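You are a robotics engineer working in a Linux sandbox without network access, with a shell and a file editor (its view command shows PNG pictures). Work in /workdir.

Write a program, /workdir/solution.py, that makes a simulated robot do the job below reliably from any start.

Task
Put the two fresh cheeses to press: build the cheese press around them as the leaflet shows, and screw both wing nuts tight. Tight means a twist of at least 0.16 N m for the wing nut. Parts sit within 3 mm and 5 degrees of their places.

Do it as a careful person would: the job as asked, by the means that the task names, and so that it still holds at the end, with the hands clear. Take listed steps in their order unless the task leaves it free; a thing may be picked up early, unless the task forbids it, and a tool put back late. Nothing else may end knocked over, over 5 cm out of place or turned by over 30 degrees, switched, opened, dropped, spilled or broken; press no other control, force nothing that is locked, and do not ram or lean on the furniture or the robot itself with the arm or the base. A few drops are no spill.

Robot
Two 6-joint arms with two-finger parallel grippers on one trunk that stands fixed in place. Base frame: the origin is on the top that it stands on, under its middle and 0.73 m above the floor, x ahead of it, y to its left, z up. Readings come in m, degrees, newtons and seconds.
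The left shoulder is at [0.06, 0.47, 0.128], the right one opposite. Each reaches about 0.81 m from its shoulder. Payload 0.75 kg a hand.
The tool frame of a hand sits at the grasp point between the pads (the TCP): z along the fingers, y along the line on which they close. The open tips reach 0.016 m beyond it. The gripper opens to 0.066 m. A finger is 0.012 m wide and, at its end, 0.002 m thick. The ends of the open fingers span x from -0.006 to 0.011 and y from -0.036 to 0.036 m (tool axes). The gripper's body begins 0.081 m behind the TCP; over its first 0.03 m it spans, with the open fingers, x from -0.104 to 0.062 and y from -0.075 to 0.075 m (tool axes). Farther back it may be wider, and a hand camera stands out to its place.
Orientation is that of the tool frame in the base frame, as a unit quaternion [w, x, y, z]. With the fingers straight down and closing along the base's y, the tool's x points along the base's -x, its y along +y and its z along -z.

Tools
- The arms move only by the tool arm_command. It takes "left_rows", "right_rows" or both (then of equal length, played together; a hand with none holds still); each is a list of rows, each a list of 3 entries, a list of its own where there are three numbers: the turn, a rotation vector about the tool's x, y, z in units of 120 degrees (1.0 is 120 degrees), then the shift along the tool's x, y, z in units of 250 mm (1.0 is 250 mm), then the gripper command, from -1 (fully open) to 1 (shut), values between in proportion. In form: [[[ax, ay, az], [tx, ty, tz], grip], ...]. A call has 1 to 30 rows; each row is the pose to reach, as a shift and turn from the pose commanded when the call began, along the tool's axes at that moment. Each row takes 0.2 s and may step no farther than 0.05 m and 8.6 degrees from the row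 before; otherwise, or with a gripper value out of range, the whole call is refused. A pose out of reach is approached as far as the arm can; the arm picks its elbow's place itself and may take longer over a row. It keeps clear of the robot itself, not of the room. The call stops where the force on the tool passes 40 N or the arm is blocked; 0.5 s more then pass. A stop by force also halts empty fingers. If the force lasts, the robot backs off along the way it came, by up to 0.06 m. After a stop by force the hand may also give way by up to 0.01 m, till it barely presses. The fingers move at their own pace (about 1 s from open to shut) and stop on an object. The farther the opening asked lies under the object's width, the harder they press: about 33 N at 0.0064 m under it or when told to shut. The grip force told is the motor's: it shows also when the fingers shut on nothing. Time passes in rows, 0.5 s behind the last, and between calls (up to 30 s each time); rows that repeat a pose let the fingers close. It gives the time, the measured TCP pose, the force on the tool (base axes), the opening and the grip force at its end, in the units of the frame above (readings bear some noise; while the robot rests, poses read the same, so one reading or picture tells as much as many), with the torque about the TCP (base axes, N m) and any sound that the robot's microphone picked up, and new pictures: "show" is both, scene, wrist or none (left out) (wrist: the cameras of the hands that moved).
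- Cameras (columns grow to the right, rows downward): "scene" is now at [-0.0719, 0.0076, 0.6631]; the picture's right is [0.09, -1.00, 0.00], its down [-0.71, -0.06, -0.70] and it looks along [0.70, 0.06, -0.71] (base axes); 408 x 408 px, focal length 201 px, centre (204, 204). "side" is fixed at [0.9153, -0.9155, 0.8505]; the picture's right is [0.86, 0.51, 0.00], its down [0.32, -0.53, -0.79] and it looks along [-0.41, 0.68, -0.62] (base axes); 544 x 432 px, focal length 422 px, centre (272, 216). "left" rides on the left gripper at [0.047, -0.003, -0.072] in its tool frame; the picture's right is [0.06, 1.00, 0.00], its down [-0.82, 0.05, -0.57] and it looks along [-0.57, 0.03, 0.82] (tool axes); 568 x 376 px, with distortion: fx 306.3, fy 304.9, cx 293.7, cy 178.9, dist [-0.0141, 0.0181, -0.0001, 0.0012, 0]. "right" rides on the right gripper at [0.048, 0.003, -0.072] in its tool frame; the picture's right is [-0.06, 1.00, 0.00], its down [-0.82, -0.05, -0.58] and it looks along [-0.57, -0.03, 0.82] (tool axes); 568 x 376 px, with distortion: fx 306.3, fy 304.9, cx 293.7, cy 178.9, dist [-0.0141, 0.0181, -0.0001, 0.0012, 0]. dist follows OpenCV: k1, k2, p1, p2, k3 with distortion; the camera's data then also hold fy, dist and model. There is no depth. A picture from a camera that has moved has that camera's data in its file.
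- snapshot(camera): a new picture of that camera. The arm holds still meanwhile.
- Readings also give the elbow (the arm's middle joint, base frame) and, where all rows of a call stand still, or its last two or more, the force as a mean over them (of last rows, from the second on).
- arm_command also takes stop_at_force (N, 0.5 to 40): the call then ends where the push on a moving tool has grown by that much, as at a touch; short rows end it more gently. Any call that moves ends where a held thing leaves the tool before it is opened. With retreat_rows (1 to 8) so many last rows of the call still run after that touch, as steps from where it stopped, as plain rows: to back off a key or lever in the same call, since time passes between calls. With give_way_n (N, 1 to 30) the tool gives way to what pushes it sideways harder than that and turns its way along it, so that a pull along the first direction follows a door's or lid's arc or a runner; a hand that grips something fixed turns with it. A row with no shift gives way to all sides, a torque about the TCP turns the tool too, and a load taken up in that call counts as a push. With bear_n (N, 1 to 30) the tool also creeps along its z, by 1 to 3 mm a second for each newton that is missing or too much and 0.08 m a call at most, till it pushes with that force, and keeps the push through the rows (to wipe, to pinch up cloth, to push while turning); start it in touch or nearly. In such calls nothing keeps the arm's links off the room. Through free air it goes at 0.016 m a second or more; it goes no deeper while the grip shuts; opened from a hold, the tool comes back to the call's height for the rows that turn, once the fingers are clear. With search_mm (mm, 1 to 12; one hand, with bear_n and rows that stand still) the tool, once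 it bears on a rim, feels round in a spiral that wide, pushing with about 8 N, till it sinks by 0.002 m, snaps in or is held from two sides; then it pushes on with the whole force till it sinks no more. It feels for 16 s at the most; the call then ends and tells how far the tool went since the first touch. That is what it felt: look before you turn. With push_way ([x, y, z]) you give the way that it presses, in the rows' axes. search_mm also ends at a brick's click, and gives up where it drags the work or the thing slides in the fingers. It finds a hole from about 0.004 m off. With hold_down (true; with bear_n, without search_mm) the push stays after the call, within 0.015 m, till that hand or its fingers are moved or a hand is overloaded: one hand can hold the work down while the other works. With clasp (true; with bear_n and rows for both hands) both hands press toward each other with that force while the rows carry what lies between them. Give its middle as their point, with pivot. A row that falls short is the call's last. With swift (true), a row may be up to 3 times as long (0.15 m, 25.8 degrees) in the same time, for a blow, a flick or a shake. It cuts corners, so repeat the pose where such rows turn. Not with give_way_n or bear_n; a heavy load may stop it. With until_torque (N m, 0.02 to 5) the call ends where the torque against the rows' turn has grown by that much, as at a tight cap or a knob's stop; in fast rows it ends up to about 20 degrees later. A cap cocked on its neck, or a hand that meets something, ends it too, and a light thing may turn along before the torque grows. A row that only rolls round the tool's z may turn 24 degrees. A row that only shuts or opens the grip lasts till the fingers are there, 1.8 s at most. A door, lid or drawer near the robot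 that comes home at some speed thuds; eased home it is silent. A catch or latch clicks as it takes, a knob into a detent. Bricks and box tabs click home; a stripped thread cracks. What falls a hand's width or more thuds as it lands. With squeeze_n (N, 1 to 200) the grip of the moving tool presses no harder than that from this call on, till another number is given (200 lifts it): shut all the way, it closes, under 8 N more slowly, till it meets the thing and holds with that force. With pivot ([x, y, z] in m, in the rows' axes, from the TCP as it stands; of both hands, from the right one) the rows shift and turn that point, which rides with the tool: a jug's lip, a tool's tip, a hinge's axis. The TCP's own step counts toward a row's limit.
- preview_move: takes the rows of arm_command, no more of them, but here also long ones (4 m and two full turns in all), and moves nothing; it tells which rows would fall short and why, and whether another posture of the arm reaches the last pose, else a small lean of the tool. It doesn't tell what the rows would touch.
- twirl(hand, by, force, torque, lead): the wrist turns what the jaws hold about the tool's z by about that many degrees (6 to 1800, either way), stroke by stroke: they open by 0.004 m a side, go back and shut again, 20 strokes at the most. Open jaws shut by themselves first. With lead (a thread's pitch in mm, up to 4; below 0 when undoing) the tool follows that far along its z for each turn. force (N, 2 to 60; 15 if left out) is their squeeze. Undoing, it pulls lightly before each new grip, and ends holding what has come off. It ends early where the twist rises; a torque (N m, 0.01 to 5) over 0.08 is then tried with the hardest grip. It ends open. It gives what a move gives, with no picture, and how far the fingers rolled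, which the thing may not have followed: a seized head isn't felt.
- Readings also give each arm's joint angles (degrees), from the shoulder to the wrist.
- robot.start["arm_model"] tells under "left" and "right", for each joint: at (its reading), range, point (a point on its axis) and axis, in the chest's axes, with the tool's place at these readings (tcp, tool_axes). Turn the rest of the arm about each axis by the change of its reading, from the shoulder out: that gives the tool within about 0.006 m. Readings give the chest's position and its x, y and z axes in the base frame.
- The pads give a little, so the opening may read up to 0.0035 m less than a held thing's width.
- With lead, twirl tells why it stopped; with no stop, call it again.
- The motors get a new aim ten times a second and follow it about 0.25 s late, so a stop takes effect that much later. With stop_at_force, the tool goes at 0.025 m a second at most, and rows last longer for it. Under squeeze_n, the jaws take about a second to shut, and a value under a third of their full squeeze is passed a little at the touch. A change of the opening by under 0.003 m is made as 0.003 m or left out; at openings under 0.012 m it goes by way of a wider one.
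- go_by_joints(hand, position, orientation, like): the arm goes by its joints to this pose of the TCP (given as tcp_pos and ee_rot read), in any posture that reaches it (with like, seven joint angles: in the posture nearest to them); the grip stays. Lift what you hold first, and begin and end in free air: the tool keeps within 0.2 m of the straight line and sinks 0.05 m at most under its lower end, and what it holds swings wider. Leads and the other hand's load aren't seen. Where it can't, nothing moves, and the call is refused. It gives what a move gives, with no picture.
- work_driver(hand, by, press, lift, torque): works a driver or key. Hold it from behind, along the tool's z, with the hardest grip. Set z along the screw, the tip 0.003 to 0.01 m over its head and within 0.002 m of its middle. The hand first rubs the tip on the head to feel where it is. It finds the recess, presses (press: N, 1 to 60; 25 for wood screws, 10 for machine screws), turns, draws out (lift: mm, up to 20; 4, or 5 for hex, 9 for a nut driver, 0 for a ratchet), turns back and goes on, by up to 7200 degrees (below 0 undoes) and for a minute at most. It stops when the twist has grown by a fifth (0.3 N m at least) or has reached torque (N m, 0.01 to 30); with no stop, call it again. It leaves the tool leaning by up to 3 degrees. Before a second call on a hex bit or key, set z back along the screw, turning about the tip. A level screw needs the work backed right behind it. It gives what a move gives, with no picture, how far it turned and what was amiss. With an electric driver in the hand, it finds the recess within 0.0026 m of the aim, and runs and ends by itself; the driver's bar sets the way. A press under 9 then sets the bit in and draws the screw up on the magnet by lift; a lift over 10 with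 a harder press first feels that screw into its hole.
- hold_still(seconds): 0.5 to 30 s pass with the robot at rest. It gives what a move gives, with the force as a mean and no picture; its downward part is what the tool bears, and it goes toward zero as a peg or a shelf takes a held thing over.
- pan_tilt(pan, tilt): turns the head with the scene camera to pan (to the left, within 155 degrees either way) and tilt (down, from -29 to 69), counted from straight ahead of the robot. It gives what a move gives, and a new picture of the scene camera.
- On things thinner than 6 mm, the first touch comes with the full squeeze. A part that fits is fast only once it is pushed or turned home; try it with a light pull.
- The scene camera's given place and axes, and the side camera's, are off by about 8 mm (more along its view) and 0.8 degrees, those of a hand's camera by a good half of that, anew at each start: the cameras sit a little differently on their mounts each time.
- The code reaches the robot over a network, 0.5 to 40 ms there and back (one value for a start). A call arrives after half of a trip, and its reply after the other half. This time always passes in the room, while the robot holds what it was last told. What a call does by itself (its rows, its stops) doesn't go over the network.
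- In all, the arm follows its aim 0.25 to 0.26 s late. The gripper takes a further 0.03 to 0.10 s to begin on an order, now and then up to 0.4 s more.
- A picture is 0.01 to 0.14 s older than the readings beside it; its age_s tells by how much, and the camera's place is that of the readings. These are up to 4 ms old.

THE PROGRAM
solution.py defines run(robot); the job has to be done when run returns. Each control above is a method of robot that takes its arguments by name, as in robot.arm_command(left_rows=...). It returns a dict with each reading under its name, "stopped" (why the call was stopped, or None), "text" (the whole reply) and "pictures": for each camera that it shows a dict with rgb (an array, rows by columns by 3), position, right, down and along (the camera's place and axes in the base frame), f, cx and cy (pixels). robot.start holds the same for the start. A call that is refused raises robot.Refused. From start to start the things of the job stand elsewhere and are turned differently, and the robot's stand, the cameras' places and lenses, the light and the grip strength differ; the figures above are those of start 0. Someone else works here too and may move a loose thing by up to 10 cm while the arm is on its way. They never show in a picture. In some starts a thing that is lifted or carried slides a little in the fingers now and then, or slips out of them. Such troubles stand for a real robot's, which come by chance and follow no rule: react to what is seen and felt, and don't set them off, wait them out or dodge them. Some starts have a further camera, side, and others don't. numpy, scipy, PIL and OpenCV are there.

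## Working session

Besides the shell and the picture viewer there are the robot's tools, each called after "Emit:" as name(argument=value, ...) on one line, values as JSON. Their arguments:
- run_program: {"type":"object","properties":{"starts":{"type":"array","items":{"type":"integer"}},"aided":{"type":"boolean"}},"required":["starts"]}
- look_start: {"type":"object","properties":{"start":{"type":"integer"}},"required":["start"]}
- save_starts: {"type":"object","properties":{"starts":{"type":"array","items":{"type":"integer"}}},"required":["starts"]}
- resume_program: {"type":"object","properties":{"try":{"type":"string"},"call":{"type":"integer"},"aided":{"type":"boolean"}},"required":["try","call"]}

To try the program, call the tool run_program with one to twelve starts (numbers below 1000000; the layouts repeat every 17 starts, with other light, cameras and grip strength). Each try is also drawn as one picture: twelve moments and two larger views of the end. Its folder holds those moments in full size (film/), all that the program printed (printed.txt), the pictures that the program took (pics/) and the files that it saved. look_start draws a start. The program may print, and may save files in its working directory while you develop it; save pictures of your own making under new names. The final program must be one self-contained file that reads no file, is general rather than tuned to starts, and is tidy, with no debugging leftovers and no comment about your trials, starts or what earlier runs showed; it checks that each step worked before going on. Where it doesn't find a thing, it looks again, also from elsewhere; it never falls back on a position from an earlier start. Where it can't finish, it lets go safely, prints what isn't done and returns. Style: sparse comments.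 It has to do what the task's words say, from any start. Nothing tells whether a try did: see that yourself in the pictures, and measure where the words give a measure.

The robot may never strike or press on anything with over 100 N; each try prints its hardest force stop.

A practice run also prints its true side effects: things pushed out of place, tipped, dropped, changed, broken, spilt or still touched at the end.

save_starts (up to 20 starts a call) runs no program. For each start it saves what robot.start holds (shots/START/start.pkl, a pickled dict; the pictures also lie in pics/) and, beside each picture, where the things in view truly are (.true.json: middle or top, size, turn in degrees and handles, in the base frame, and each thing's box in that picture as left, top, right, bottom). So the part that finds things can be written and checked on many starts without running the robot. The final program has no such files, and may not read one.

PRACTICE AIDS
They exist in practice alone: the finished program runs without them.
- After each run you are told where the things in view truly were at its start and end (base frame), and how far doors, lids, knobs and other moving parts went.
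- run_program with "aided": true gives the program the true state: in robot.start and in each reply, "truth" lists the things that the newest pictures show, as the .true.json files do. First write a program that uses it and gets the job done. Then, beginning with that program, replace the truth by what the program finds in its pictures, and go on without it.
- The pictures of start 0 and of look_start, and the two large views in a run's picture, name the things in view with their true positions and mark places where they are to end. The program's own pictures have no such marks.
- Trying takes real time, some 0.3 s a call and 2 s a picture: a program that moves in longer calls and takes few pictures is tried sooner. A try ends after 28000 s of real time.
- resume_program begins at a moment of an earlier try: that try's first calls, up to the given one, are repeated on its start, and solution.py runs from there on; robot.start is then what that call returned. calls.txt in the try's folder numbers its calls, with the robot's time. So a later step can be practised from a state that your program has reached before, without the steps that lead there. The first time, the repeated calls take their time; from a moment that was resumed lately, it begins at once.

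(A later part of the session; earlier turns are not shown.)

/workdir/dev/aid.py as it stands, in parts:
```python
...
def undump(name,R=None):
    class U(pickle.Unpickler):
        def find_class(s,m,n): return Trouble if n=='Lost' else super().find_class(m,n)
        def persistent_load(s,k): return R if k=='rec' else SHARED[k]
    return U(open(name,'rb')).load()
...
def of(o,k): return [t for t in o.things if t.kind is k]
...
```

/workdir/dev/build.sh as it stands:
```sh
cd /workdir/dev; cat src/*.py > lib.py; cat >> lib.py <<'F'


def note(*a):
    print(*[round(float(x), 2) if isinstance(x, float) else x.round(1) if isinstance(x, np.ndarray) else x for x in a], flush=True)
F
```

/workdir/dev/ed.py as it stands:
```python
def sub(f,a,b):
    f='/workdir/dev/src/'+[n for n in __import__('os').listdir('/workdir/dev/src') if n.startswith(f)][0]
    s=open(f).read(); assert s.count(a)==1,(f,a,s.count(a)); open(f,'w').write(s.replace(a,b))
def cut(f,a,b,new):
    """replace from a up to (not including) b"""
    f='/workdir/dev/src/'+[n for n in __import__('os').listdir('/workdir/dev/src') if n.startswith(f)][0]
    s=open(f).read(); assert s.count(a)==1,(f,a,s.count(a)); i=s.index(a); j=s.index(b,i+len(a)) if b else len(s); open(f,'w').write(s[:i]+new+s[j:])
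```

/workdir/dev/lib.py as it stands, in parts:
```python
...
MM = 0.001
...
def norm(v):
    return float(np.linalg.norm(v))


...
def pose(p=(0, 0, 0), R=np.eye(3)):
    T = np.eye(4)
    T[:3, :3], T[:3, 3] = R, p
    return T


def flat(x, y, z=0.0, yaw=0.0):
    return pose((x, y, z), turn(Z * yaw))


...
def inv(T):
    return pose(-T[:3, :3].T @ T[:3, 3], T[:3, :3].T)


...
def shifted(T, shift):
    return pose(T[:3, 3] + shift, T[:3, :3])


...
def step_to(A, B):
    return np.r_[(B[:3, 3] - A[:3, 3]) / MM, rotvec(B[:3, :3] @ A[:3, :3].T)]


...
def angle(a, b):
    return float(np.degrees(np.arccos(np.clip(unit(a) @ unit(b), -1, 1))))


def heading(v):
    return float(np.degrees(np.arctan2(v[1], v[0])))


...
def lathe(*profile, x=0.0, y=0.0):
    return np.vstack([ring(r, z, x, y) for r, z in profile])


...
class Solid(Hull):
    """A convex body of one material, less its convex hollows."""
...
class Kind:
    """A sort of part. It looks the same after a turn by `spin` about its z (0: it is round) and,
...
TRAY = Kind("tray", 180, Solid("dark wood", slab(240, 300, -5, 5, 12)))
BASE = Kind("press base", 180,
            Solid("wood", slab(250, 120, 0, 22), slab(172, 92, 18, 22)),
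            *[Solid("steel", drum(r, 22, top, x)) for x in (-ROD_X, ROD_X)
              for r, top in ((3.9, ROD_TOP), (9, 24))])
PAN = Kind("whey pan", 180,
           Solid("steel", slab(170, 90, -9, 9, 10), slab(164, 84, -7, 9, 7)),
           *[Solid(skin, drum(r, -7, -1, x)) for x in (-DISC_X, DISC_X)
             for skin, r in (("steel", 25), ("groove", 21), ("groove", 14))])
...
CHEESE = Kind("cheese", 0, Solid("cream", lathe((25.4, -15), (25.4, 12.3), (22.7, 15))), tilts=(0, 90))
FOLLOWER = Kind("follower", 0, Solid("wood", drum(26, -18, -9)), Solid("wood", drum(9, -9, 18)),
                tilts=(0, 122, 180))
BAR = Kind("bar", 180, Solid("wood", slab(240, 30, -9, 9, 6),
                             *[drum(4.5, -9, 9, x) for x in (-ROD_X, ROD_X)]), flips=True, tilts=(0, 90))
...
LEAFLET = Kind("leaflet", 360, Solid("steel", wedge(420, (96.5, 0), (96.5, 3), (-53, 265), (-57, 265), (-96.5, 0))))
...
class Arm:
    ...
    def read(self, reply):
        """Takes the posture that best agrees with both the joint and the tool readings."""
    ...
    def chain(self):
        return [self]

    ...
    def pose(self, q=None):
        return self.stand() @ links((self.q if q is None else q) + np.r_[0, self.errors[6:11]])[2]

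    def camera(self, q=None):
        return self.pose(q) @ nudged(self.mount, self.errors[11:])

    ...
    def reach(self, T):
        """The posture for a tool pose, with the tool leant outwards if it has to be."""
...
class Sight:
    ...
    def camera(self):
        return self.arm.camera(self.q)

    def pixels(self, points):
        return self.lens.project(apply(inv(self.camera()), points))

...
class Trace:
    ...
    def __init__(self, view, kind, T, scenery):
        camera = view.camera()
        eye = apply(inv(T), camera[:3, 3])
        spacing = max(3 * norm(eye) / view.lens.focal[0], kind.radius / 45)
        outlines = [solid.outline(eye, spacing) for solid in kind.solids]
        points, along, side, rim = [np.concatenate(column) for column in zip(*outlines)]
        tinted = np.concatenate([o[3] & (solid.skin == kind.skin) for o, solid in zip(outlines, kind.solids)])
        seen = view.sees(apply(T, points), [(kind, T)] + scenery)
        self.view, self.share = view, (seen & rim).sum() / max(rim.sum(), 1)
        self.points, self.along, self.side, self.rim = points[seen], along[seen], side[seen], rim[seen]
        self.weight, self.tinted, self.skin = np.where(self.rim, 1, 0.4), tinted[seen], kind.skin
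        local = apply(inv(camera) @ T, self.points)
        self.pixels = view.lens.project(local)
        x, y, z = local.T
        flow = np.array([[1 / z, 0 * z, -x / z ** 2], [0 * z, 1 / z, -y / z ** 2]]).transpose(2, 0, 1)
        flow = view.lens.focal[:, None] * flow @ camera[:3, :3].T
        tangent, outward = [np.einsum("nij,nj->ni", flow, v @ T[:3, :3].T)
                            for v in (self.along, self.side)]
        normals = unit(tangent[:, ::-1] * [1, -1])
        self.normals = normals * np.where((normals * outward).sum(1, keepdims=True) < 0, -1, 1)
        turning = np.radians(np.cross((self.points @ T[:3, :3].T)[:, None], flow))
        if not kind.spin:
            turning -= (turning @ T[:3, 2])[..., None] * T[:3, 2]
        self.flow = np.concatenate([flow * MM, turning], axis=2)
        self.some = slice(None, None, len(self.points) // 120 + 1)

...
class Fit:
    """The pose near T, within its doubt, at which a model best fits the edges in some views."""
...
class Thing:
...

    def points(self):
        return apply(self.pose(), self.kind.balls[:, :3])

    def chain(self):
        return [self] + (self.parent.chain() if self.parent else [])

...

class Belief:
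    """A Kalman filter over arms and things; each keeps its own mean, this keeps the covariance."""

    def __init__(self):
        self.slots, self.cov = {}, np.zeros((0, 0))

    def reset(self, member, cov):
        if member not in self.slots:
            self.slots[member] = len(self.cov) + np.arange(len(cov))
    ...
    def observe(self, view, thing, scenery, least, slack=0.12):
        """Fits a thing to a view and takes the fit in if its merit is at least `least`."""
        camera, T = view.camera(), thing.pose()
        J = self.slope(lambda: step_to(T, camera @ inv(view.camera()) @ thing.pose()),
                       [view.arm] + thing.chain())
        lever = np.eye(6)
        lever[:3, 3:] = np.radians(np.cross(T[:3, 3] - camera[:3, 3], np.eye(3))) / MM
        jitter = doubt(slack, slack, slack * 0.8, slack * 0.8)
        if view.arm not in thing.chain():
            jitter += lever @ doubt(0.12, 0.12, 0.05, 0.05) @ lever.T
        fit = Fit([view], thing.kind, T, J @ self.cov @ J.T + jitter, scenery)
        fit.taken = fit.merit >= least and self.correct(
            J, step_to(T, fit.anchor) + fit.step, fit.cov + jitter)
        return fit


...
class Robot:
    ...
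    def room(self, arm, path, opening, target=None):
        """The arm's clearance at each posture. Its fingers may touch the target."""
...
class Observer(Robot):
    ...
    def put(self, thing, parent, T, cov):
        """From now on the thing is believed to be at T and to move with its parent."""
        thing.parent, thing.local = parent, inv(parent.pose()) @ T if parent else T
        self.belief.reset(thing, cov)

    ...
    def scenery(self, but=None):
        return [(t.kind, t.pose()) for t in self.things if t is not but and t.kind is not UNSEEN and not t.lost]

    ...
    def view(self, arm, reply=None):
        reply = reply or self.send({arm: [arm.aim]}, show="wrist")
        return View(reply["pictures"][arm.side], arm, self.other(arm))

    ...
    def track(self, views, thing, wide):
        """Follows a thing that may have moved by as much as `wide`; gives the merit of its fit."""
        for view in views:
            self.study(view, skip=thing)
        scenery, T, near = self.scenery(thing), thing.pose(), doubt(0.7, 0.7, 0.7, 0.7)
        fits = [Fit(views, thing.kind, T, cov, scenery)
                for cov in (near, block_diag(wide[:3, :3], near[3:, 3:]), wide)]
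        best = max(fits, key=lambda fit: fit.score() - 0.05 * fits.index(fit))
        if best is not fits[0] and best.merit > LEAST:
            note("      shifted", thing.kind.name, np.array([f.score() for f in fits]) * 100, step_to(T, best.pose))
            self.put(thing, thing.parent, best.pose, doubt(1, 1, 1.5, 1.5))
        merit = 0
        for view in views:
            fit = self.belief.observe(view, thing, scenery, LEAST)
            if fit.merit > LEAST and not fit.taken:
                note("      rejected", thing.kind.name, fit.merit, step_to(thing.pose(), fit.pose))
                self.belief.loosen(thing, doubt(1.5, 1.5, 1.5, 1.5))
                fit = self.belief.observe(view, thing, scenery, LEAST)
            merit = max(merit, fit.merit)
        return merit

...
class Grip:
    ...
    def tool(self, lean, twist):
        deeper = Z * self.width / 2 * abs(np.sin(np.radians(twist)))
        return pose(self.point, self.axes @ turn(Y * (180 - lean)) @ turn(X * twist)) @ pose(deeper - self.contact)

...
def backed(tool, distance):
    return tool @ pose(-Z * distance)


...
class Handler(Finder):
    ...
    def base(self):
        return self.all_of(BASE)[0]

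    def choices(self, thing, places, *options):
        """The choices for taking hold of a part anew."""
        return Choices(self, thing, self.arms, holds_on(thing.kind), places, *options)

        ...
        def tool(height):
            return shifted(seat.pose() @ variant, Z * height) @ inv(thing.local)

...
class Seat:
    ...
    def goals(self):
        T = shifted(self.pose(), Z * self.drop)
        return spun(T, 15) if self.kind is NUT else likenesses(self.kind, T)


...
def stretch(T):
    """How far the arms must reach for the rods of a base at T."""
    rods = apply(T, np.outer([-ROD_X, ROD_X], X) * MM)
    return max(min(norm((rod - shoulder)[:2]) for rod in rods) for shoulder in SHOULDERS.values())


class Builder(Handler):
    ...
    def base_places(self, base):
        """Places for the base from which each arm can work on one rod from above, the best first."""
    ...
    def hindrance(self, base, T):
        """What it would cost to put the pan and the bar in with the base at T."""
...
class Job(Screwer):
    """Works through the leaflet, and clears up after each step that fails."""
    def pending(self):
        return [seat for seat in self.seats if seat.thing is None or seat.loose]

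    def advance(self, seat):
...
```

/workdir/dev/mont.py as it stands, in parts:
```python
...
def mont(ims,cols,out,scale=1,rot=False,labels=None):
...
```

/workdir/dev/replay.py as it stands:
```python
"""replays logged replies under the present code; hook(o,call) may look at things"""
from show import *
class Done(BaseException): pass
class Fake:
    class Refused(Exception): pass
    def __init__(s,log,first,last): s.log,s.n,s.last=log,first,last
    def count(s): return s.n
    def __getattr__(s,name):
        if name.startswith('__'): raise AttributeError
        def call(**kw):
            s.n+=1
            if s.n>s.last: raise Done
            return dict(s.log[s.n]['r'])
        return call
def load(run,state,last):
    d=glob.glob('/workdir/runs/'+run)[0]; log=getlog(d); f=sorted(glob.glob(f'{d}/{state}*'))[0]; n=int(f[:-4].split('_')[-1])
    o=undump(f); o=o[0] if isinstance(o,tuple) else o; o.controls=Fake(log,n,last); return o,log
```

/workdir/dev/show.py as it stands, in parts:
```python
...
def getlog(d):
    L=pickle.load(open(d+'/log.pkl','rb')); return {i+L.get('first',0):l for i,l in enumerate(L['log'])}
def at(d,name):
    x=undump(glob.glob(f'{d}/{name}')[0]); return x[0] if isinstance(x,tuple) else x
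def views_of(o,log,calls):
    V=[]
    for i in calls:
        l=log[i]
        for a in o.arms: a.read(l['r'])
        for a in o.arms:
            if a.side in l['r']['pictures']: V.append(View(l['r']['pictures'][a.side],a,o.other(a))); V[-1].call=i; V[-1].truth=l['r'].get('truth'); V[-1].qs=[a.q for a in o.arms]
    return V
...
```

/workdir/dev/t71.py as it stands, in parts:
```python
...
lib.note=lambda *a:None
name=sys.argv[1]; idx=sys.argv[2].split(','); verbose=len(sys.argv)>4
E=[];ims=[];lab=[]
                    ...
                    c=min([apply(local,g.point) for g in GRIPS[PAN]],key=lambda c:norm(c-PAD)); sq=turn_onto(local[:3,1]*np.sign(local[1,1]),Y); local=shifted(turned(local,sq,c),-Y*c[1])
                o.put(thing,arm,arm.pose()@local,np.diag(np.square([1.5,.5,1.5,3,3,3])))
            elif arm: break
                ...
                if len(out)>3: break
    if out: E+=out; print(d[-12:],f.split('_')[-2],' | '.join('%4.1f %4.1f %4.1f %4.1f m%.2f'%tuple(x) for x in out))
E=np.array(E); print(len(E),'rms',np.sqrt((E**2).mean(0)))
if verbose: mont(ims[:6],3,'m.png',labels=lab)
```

View /workdir/dev/m.png

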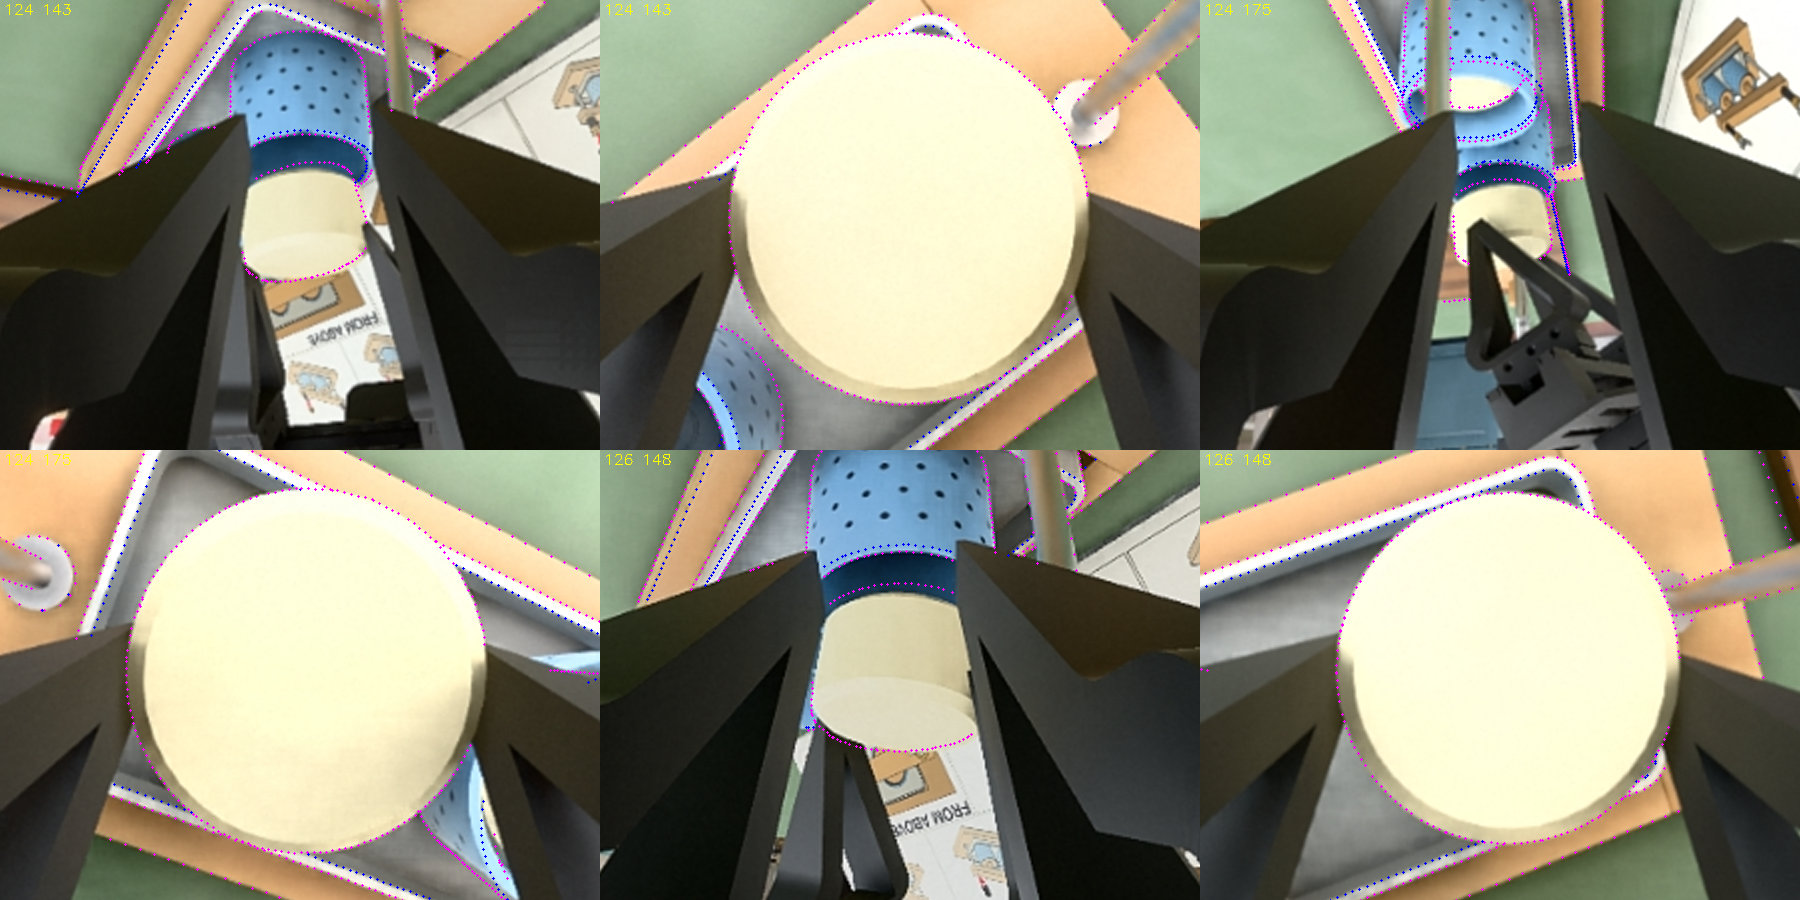

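```bash
cd /workdir/dev; export OMP_NUM_THREADS=1 OPENBLAS_NUM_THREADS=1; cat > t75.py <<'E'
from replay import *
import lib
lib.note=lambda *a:None
def ch(a,b): return Kind("cheese",0,Solid("cream",lathe((25.4,-15),(25.4,12.3),(22.7,15))*[a,b,1]))
A=np.arange(.98,1.041,.01); B=np.arange(.93,1.011,.01); KS={(a,b):ch(a,b) for a in A for b in B}
for f in sorted(glob.glob('/workdir/runs/040*/state_[45]_*'))[:22:2]:
    d=os.path.dirname(f); log=getlog(d); n=int(f[:-4].split('_')[-1]); o=undump(f); o.controls=Fake(log,n,n+25); got=[]
    def check_hold(s,arm,thing,reply,twist=0): got.append((s.view(arm,reply),thing,arm)); raise Done
    Dev.check_hold=check_hold
    try: Job.advance(o,o.pending()[0])
    except (Done,Exception): pass
    if not got: continue
    v,th,arm=got[0]; T=th.pose(); D=block_diag(np.eye(3)*2,np.eye(3)*.01)
    r=sorted([(Fit([v],k,T,D,o.scenery(th)),ab) for ab,k in KS.items() if abs(ab[0]-1)<.001 or abs(ab[0]+ab[1]-2)<.001],key=lambda x:-x[0].merit)
    print(f[-24:],'w%.1f'%(arm.width/MM),'view %.0f'%angle(v.camera()[:3,3]-T[:3,3],T[:3,2]),[(np.round(ab,2).tolist(),round(F.merit,2),step_to(th.local,inv(arm.pose())@F.pose)[:3].round(1).tolist()) for F,ab in r[:3]],'round %.2f'%[F.merit for F,ab in r if abs(ab[1]-1)<.001][0])
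E
python t75.py
```

```text
start124/state_4_128.pkl w48.8 view 4 [([1.0, 0.97], np.float64(0.93), [0.0, -0.0, 0.3]), ([1.0, 0.98], np.float64(0.89), [-0.1, 0.0, 0.6]), ([1.01, 0.99], np.float64(0.89), [-0.5, 0.0, 1.3])] round 0.58
start126/state_4_132.pkl w49.2 view 5 [([1.0, 0.98], np.float64(0.92), [-0.0, -0.2, 0.4]), ([1.01, 0.99], np.float64(0.91), [-0.4, -0.2, 1.2]), ([1.0, 0.99], np.float64(0.85), [-0.2, -0.2, 0.7])] round 0.70
start129/state_4_112.pkl w48.6 view 10 [([1.0, 0.97], np.float64(0.95), [0.2, -0.1, -0.5]), ([1.02, 0.98], np.float64(0.93), [-0.5, -0.0, 0.7]), ([1.0, 0.96], np.float64(0.93), [0.4, -0.1, -0.8])] round 0.53
start129/state_5_157.pkl w49.3 view 10 [([1.0, 0.98], np.float64(0.87), [-0.2, -0.0, 0.7]), ([1.01, 0.99], np.float64(0.86), [-0.6, 0.0, 1.5]), ([1.0, 0.97], np.float64(0.84), [0.1, -0.1, 0.3])] round 0.65
start129/state_5_196.pkl w49.3 view 10 [([1.0, 0.98], np.float64(0.91), [-0.5, -0.0, 0.4]), ([1.01, 0.99], np.float64(0.91), [-1.0, 0.0, 1.2]), ([1.0, 0.97], np.float64(0.87), [-0.3, -0.1, 0.0])] round 0.67
start129/state_5_235.pkl w49.6 view 10 [([1.01, 0.99], np.float64(0.92), [-0.6, 0.0, 0.9]), ([1.0, 0.98], np.float64(0.92), [-0.1, -0.0, 0.1]), ([1.0, 0.99], np.float64(0.88), [-0.4, 0.0, 0.5])] round 0.74
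start129/state_5_275.pkl w49.3 view 10 [([1.0, 0.98], np.float64(0.93), [-0.2, -0.0, 0.2]), ([1.01, 0.99], np.float64(0.92), [-0.7, -0.0, 1.0]), ([1.0, 0.97], np.float64(0.91), [0.0, -0.1, -0.2])] round 0.70
start133/state_4_201.pkl w48.8 view 4 [([1.01, 0.99], np.float64(0.91), [-0.4, 0.1, 1.3]), ([1.0, 0.98], np.float64(0.91), [0.0, 0.1, 0.4]), ([1.0, 0.97], np.float64(0.89), [0.2, 0.1, 0.1])] round 0.65
start135/state_4_144.pkl w49.3 view 6 [([1.0, 0.98], np.float64(0.91), [0.2, -0.0, 0.6]), ([1.01, 0.99], np.float64(0.91), [-0.2, -0.0, 1.3]), ([1.0, 0.99], np.float64(0.86), [0.0, -0.0, 0.9])] round 0.71
start135/state_5_179.pkl w49.3 view 15 [([1.01, 0.99], np.float64(0.81), [-0.3, -0.1, 1.3]), ([1.0, 0.97], np.float64(0.79), [0.6, -0.0, 0.1]), ([1.0, 0.98], np.float64(0.77), [0.4, -0.0, 0.5])] round 0.55
```

```bash
cd /workdir/dev; export OMP_NUM_THREADS=1 OPENBLAS_NUM_THREADS=1; cp -r src src_old3; python - <<'E'
from ed import *
sub('c_','''FOLLOWER = Kind(''','''SQUEEZED_CHEESE = Kind("cheese", 0, Solid("cream", CHEESE.corners * [1, 0.975, 1]))
FOLLOWER = Kind(''')
sub('e_','''        turning = np.radians(np.cross((self.points @ T[:3, :3].T)[:, None], flow))
''','''        blind = kind is SQUEEZED_CHEESE and angle(eye, Z) < 25  # its bare top doesn't show its tilt
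        levers = self.points * Z if blind else self.points
        turning = np.radians(np.cross((levers @ T[:3, :3].T)[:, None], flow))
''')
sub('f_','''    def points(self):''','''    def shape(self):
        return SQUEEZED_CHEESE if self.kind is CHEESE and isinstance(self.parent, Arm) else self.kind

    def points(self):''')
sub('f_','fit = Fit([view], thing.kind, T,','fit = Fit([view], thing.shape(), T,')
sub('h_look','fits = [Fit(views, thing.kind, T, cov','fits = [Fit(views, thing.shape(), T, cov')
sub('f_','''        if view.arm not in thing.chain():
''','''        depth = (T - camera)[:3, 3] / MM * DEPTH[0]
        jitter[:3, :3] += np.outer(depth, depth)
        if view.arm not in thing.chain():
''')
sub('f_','class Belief:','DEPTH=[0.0]\nclass Belief:')
s=open('t71.py').read()
s=s.replace("name=sys.argv[1];","lib.DEPTH[0]=float(os.environ.get('DEP',0)); quiet=os.environ.get('Q'); name=sys.argv[1];").replace("if out: E+=out; print","E+=[x for x in out if abs(x[:3]).max()<8]\n    if out and not quiet: print").replace("print(len(E),'rms',","print(name,len(E),'mean',E.mean(0),'rms',")
s=s.replace("                o.put(thing,arm,","""                if thing.kind is CHEESE: local=local@flat(0,0,0,heading(local[1,:2])-90)
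                o.put(thing,arm,""")
open('t71.py','w').write(s)
E
bash build.sh; python t71.py "fresh cheese" 4,5 "040*"
for dep in 0 0.004 0.008; do (for a in "whey pan:1" "press bar:8" "cheese hoop:2,3" "fresh cheese:4,5"; do DEP=$dep Q=1 python t71.py "${a%:*}" ${a#*:} "040*"; done > a.txt &  for a in "cheese follower:6,7" "press spring:9,10" "spring collar:11,12" "wing nut:13,14"; do DEP=$dep Q=1 python t71.py "${a%:*}" ${a#*:} "040*"; done > b.txt; wait); echo $dep; cat a.txt b.txt; done
```

```text
040_start124 4 -0.1 -0.1 -0.2  1.9 m0.83 |  0.0 -0.1  0.5  2.4 m0.84 |  0.6 -0.0 -0.2  0.3 m0.87
040_start124 5 -0.0  0.4  0.4  2.0 m0.77 |  0.1 -0.4  0.0  2.8 m0.64
040_start126 4  0.6 -0.3 -0.0  2.4 m0.77 |  0.0 -0.5 -0.5 -0.1 m0.75
040_start126 5  1.1 -0.1 -0.7  3.4 m0.86 |  0.5  0.3 -1.0  1.2 m0.74
040_start129 4  0.2  0.3 -0.1 -1.5 m0.79 | -0.0  0.5 -0.4 -0.5 m0.79
040_start133 4 -0.0  0.7 -0.0  0.3 m0.78 |  0.2  0.5 -0.4 -0.1 m0.87
040_start133 5  0.0  0.7  0.4  1.7 m0.84 | -1.0 -1.0  1.8  0.3 m0.77
040_start135 4 -0.2 -0.2 -0.0  0.8 m0.81 | -0.3 -0.4  0.4 -0.4 m0.92
040_start135 5 38.1 37.3  0.6  0.6 m0.38 | 38.7 37.8  1.4  0.0 m0.40
fresh cheese 17 mean [ 0.09  0.02 -0.01  1.    0.8 ] rms [0.44 0.45 0.6  1.65 0.81]
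0
whey pan 23 mean [ 0.19 -0.1  -0.94  0.18  0.69] rms [0.52 0.83 1.24 0.71 0.7 ]
press bar 10 mean [-0.4  -1.34 -1.15  0.22  0.8 ] rms [0.47 1.44 1.19 0.48 0.81]
cheese hoop 16 mean [-0.04  0.17 -0.1   0.2   0.76] rms [0.38 0.51 0.32 0.25 0.76]
fresh cheese 17 mean [ 0.09  0.02 -0.01  1.    0.8 ] rms [0.44 0.45 0.6  1.65 0.81]
cheese follower 19 mean [ 0.32 -0.25  0.4  -0.1   0.71] rms [0.42 0.66 1.12 0.99 0.71]
press spring 16 mean [ 0.02  0.72 -2.53 -1.18  0.71] rms [0.48 1.26 2.64 1.76 0.71]
spring collar 12 mean [-0.08  0.46 -0.13  0.29  0.84] rms [0.72 0.74 0.49 1.4  0.84]
0.004
whey pan 23 mean [ 0.06 -0.15 -0.6   0.02  0.7 ] rms [0.53 0.87 1.07 0.94 0.7 ]
press bar 10 mean [-0.45 -0.61 -0.16  0.29  0.8 ] rms [0.51 1.24 1.66 0.51 0.8 ]
cheese hoop 16 mean [-0.02  0.16 -0.43  0.21  0.76] rms [0.35 0.45 0.51 0.25 0.76]
fresh cheese 17 mean [ 0.1  -0.08  0.11  0.84  0.8 ] rms [0.45 0.45 0.57 1.48 0.8 ]
cheese follower 19 mean [ 0.31 -0.27  0.33 -0.14  0.72] rms [0.42 0.67 1.07 1.01 0.72]
press spring 16 mean [ 0.02  0.68 -2.49 -1.14  0.71] rms [0.47 1.24 2.66 1.74 0.71]
spring collar 12 mean [-0.11  0.38  0.06  0.11  0.85] rms [0.73 0.64 0.36 1.45 0.85]
0.008
whey pan 23 mean [ 0.09 -0.14 -0.62  0.07  0.7 ] rms [0.56 0.7  1.03 0.78 0.7 ]
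press bar 10 mean [-0.46 -0.08  0.11  0.26  0.8 ] rms [0.51 2.22 1.68 0.46 0.81]
cheese hoop 16 mean [-0.    0.18 -0.59  0.22  0.76] rms [0.35 0.47 0.67 0.26 0.76]
fresh cheese 17 mean [ 0.17 -0.13  0.17  0.65  0.81] rms [0.51 0.49 0.6  1.17 0.81]
cheese follower 19 mean [ 0.32 -0.3   0.33 -0.14  0.71] rms [0.43 0.68 1.11 0.99 0.72]
press spring 16 mean [ 0.04  0.59 -2.18 -1.27  0.71] rms [0.51 1.21 2.46 1.88 0.71]
spring collar 12 mean [-0.13  0.33  0.19  0.25  0.85] rms [0.68 0.64 0.4  1.53 0.86]Traceback (most recent call last):
  File "/workdir/dev/t71.py", line 13, in <module>
    seat=o.pending()[0]; thing=min([t for t in of(o,seat.kind) if t.parent is None],key=lambda t:norm((t.pose()-seat.pose())[:3,3]))
                               ~~~^^^^^^^^^^^^^^^^^^^^^^^^^^^^^^^^^^^^^^^^^^^^^^^^^^^^^^^^^^^^^^^^^^^^^^^^^^^^^^^^^^^^^^^^^^^^^^^^^^
ValueError: min() iterable argument is empty
Traceback (most recent call last):
  File "/workdir/dev/t71.py", line 13, in <module>
    seat=o.pending()[0]; thing=min([t for t in of(o,seat.kind) if t.parent is None],key=lambda t:norm((t.pose()-seat.pose())[:3,3]))
                               ~~~^^^^^^^^^^^^^^^^^^^^^^^^^^^^^^^^^^^^^^^^^^^^^^^^^^^^^^^^^^^^^^^^^^^^^^^^^^^^^^^^^^^^^^^^^^^^^^^^^^
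ValueError: min() iterable argument is empty
Traceback (most recent call last):
  File "/workdir/dev/t71.py", line 13, in <module>
    seat=o.pending()[0]; thing=min([t for t in of(o,seat.kind) if t.parent is None],key=lambda t:norm((t.pose()-seat.pose())[:3,3]))
                               ~~~^^^^^^^^^^^^^^^^^^^^^^^^^^^^^^^^^^^^^^^^^^^^^^^^^^^^^^^^^^^^^^^^^^^^^^^^^^^^^^^^^^^^^^^^^^^^^^^^^^
ValueError: min() iterable argument is empty
```

```bash
cd /workdir/dev; export OMP_NUM_THREADS=1 OPENBLAS_NUM_THREADS=1; python - <<'E'
from ed import *
sub('f_','''        depth = (T - camera)[:3, 3] / MM * DEPTH[0]
        jitter[:3, :3] += np.outer(depth, depth)
''','')
sub('f_','DEPTH=[0.0]\n','')
s=open('t71.py').read().replace("lib.DEPTH[0]=float(os.environ.get('DEP',0)); ","").replace("    seat=o.pending()[0]; thing=min(","    seat=o.pending()[0]\n    if not [t for t in of(o,seat.kind) if t.parent is None]: continue\n    thing=min(")
open('t71.py','w').write(s)
E
bash build.sh; grep -E "goal|rod |base \[.*\..*\..*\..*\..*\..*\.|direct|staged" /workdir/runs/040_start128/printed.txt | head -8; cat > t76.py <<'E'
from replay import *
o=undump(glob.glob('/workdir/runs/040*128/state_0_2[0-9]*')[0]); b=o.base
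print([(t.kind.name,(t.pose()[:3,3]/MM).round().tolist(),round(heading(t.pose()[:3,0]))) for t in o.things if t.kind in(TRAY,BASE,LEAFLET,PAN,BAR)])
for T in o.base_places(b): print((T[:2,3]/MM).round(),round(heading(T[:3,0])),round(o.hindrance(b,T),1),round(stretch(T),3))
o=undump(sorted(glob.glob('/workdir/runs/040*128/state_1_3*'))[0]); th=of(o,PAN)[0]; seat=o.pending()[0]; print(o.base.pose()[:3,3],heading(o.base.pose()[:3,0]))
c=o.choices(th,[seat.goals()],seat.rise,True); n=0
for k in np.argsort(c.least[0]):
    arm,grip,G=c.keys[k]
    if arm is not o.right or not np.isfinite(c.least[0,k]): continue
    T=c.pose(0,k); tool=T@G; lies=th.local; th.local=T
    way=[arm.reach(S) for S in (tool, shifted(tool, Z * c.rise), backed(tool, 0.02),backed(tool, 0.045), backed(tool, 0.07))]
    r=o.room(arm,way,grip.opening,th)/MM; al=o.things; o.things=[t for t in al if t.kind is not LEAFLET]; r2=o.room(arm,way,grip.opening,th)/MM; o.things=al; th.local=lies
    print(round(float(c.least[0,k]),1),(tool[:3,3]/MM).round(),way[0].round(),r.round(),r2.round()); n+=1
    if n>11: break
E
python t76.py
```

```text
   rod left 0.63
   rod right 1.98
   goal [420.  40.   0.] 90.0
   base [ 4.2 -5.5  0.3 -0.  -0.1 -1.5]
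   direct inf False
   staged 0.97 right 1 [ 240. -432.    9.]
   direct inf False
   staged 1.56 right 1 [ 240. -432.    9.]
[('tray', [527.0, 354.0, 5.0], 90), ('tray', [536.0, -255.0, 5.0], 93), ('press base', [469.0, 76.0, 1.0], 79), ('leaflet', [244.0, -80.0, 1.0], 3), ('whey pan', [437.0, -350.0, 19.0], 90), ('bar', [532.0, -175.0, 19.0], 3)]
[420.  40.] 90 14.4 0.544
[410.  30.] 95 14.4 0.536
[410.  40.] 95 14.4 0.544
[430.  40.] 85 14.4 0.545
[420.  40.] 85 14.4 0.539
[410.  40.] 90 14.4 0.538
[420.  30.] 95 14.4 0.543
[430.  40.] 80 14.4 0.54
[410.  50.] 90 14.4 0.545
[410.  30.] 90 12.5 0.53
[420.  30.] 90 14.4 0.537
[430.  30.] 90 14.4 0.543
[0.42 0.03 0.  ] 88.45749652079368
1.0 [380.  27.  40.] [ 50.  39.  73.  29.  49. 128.] [-11.  -9.  -1.  -2.  -5.] [ 1.  1.  1. -2. -5.]
1.1 [381.  29.  41.] [ 52.  43.  62.  17.  62. 139.] [-19. -17. -14.  -9.   0.] [ 3. 11. 11. 11. 14.]
1.2 [380.  25.  38.] [ 47.  36.  82.  47.  40. 110.] [ -3.  -0.  -4.  -3. -15.] [  0.   0.  -4.  -3. -15.]
1.6 [380.  24.  36.] [45. 36. 89. 73. 37. 85.] [-3. -3.  2.  0. -2.] [-3. -3.  2.  0. -2.]
1.6 [381.  34.  43.] [ 52.  44.  60.  17.  63. -40.] [-20. -19. -16. -11.  -3.] [ 3. 12. 18. 22. 25.]
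1.6 [467.  23.  38.] [ 40.  48.  60.  42.  52. 113.] [-11. -10.  -8.  -5. -15.] [  1.   1.  -3.  -3. -15.]
1.7 [467.  22.  36.] [38. 47. 68. 61. 47. 95.] [-6. -6. -3.  1. -1.] [-2. -2.  2.  1. -1.]
1.8 [381.  31.  42.] [ 54.  50.  46.   9.  78. 146.] [-40. -39. -36. -29. -24.] [ 3. 12. 11. 12. 24.]
1.9 [380.   4.  41.] [ 50.  39.  70.  18.  59. 137.] [-11.  -9.  -3.  -0.   2.] [ 3.  5.  2. -0.  2.]
2.0 [380.   2.  40.] [ 48.  35.  80.  31.  47. 124.] [-3. -3. -0. -8. -2.] [-3. -3. -0. -8. -2.]
2.0 [467.  24.  40.] [ 43.  52.  48.  27.  63. 127.] [-22. -22. -16. -11.  -9.] [ 1.  1.  2. -1. -5.]
2.0 [381.  36.  43.] [ 54.  52.  43.   9.  79. -34.] [-42. -41. -39. -37. -32.] [ 3. 12. 17. 27. 27.]
```

```bash
cd /workdir/dev; export OMP_NUM_THREADS=1 OPENBLAS_NUM_THREADS=1; python - <<'E'
from show import *
d=glob.glob('/workdir/runs/040*126')[0]; log=getlog(d); o=at(d,'state_0_2[0-9]*')
seen={}
for i in range(0,21):
    for t in log[i]['r'].get('truth') or []:
        if t['name']=='wing nut': seen[tuple(np.round(t['centre'],2))]=(t['centre'],t['tilt'],t['yaw'])
print(seen.values()); print([(t.pose()[:3,3]/MM).round() for t in of(o,NUT)])
V=views_of(o,log,range(3,21)); P=[np.array(v[0]) for v in seen.values()]; P=max(P,key=lambda p:min(norm(p-t.pose()[:3,3]) for t in of(o,NUT)))
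ims=[]
for v in V:
    px=v.pixels(P[None])[0].astype(int)
    if (px>20).all() and (px<v.lens.size-20).all(): ims.append(cv2.resize(np.pad(v.rgb,((60,60),(60,60),(0,0)))[px[1]:px[1]+120,px[0]:px[0]+120],None,fx=2.5,fy=2.5,interpolation=cv2.INTER_CUBIC))
mont(ims,len(ims),'m.png')
E
```

```text
dict_values([([0.472, -0.375, 0.009], 82, -156.0), ([0.593, -0.238, 0.021], 0, 90.0)])
[array([ 475., -377.,   11.])]
```

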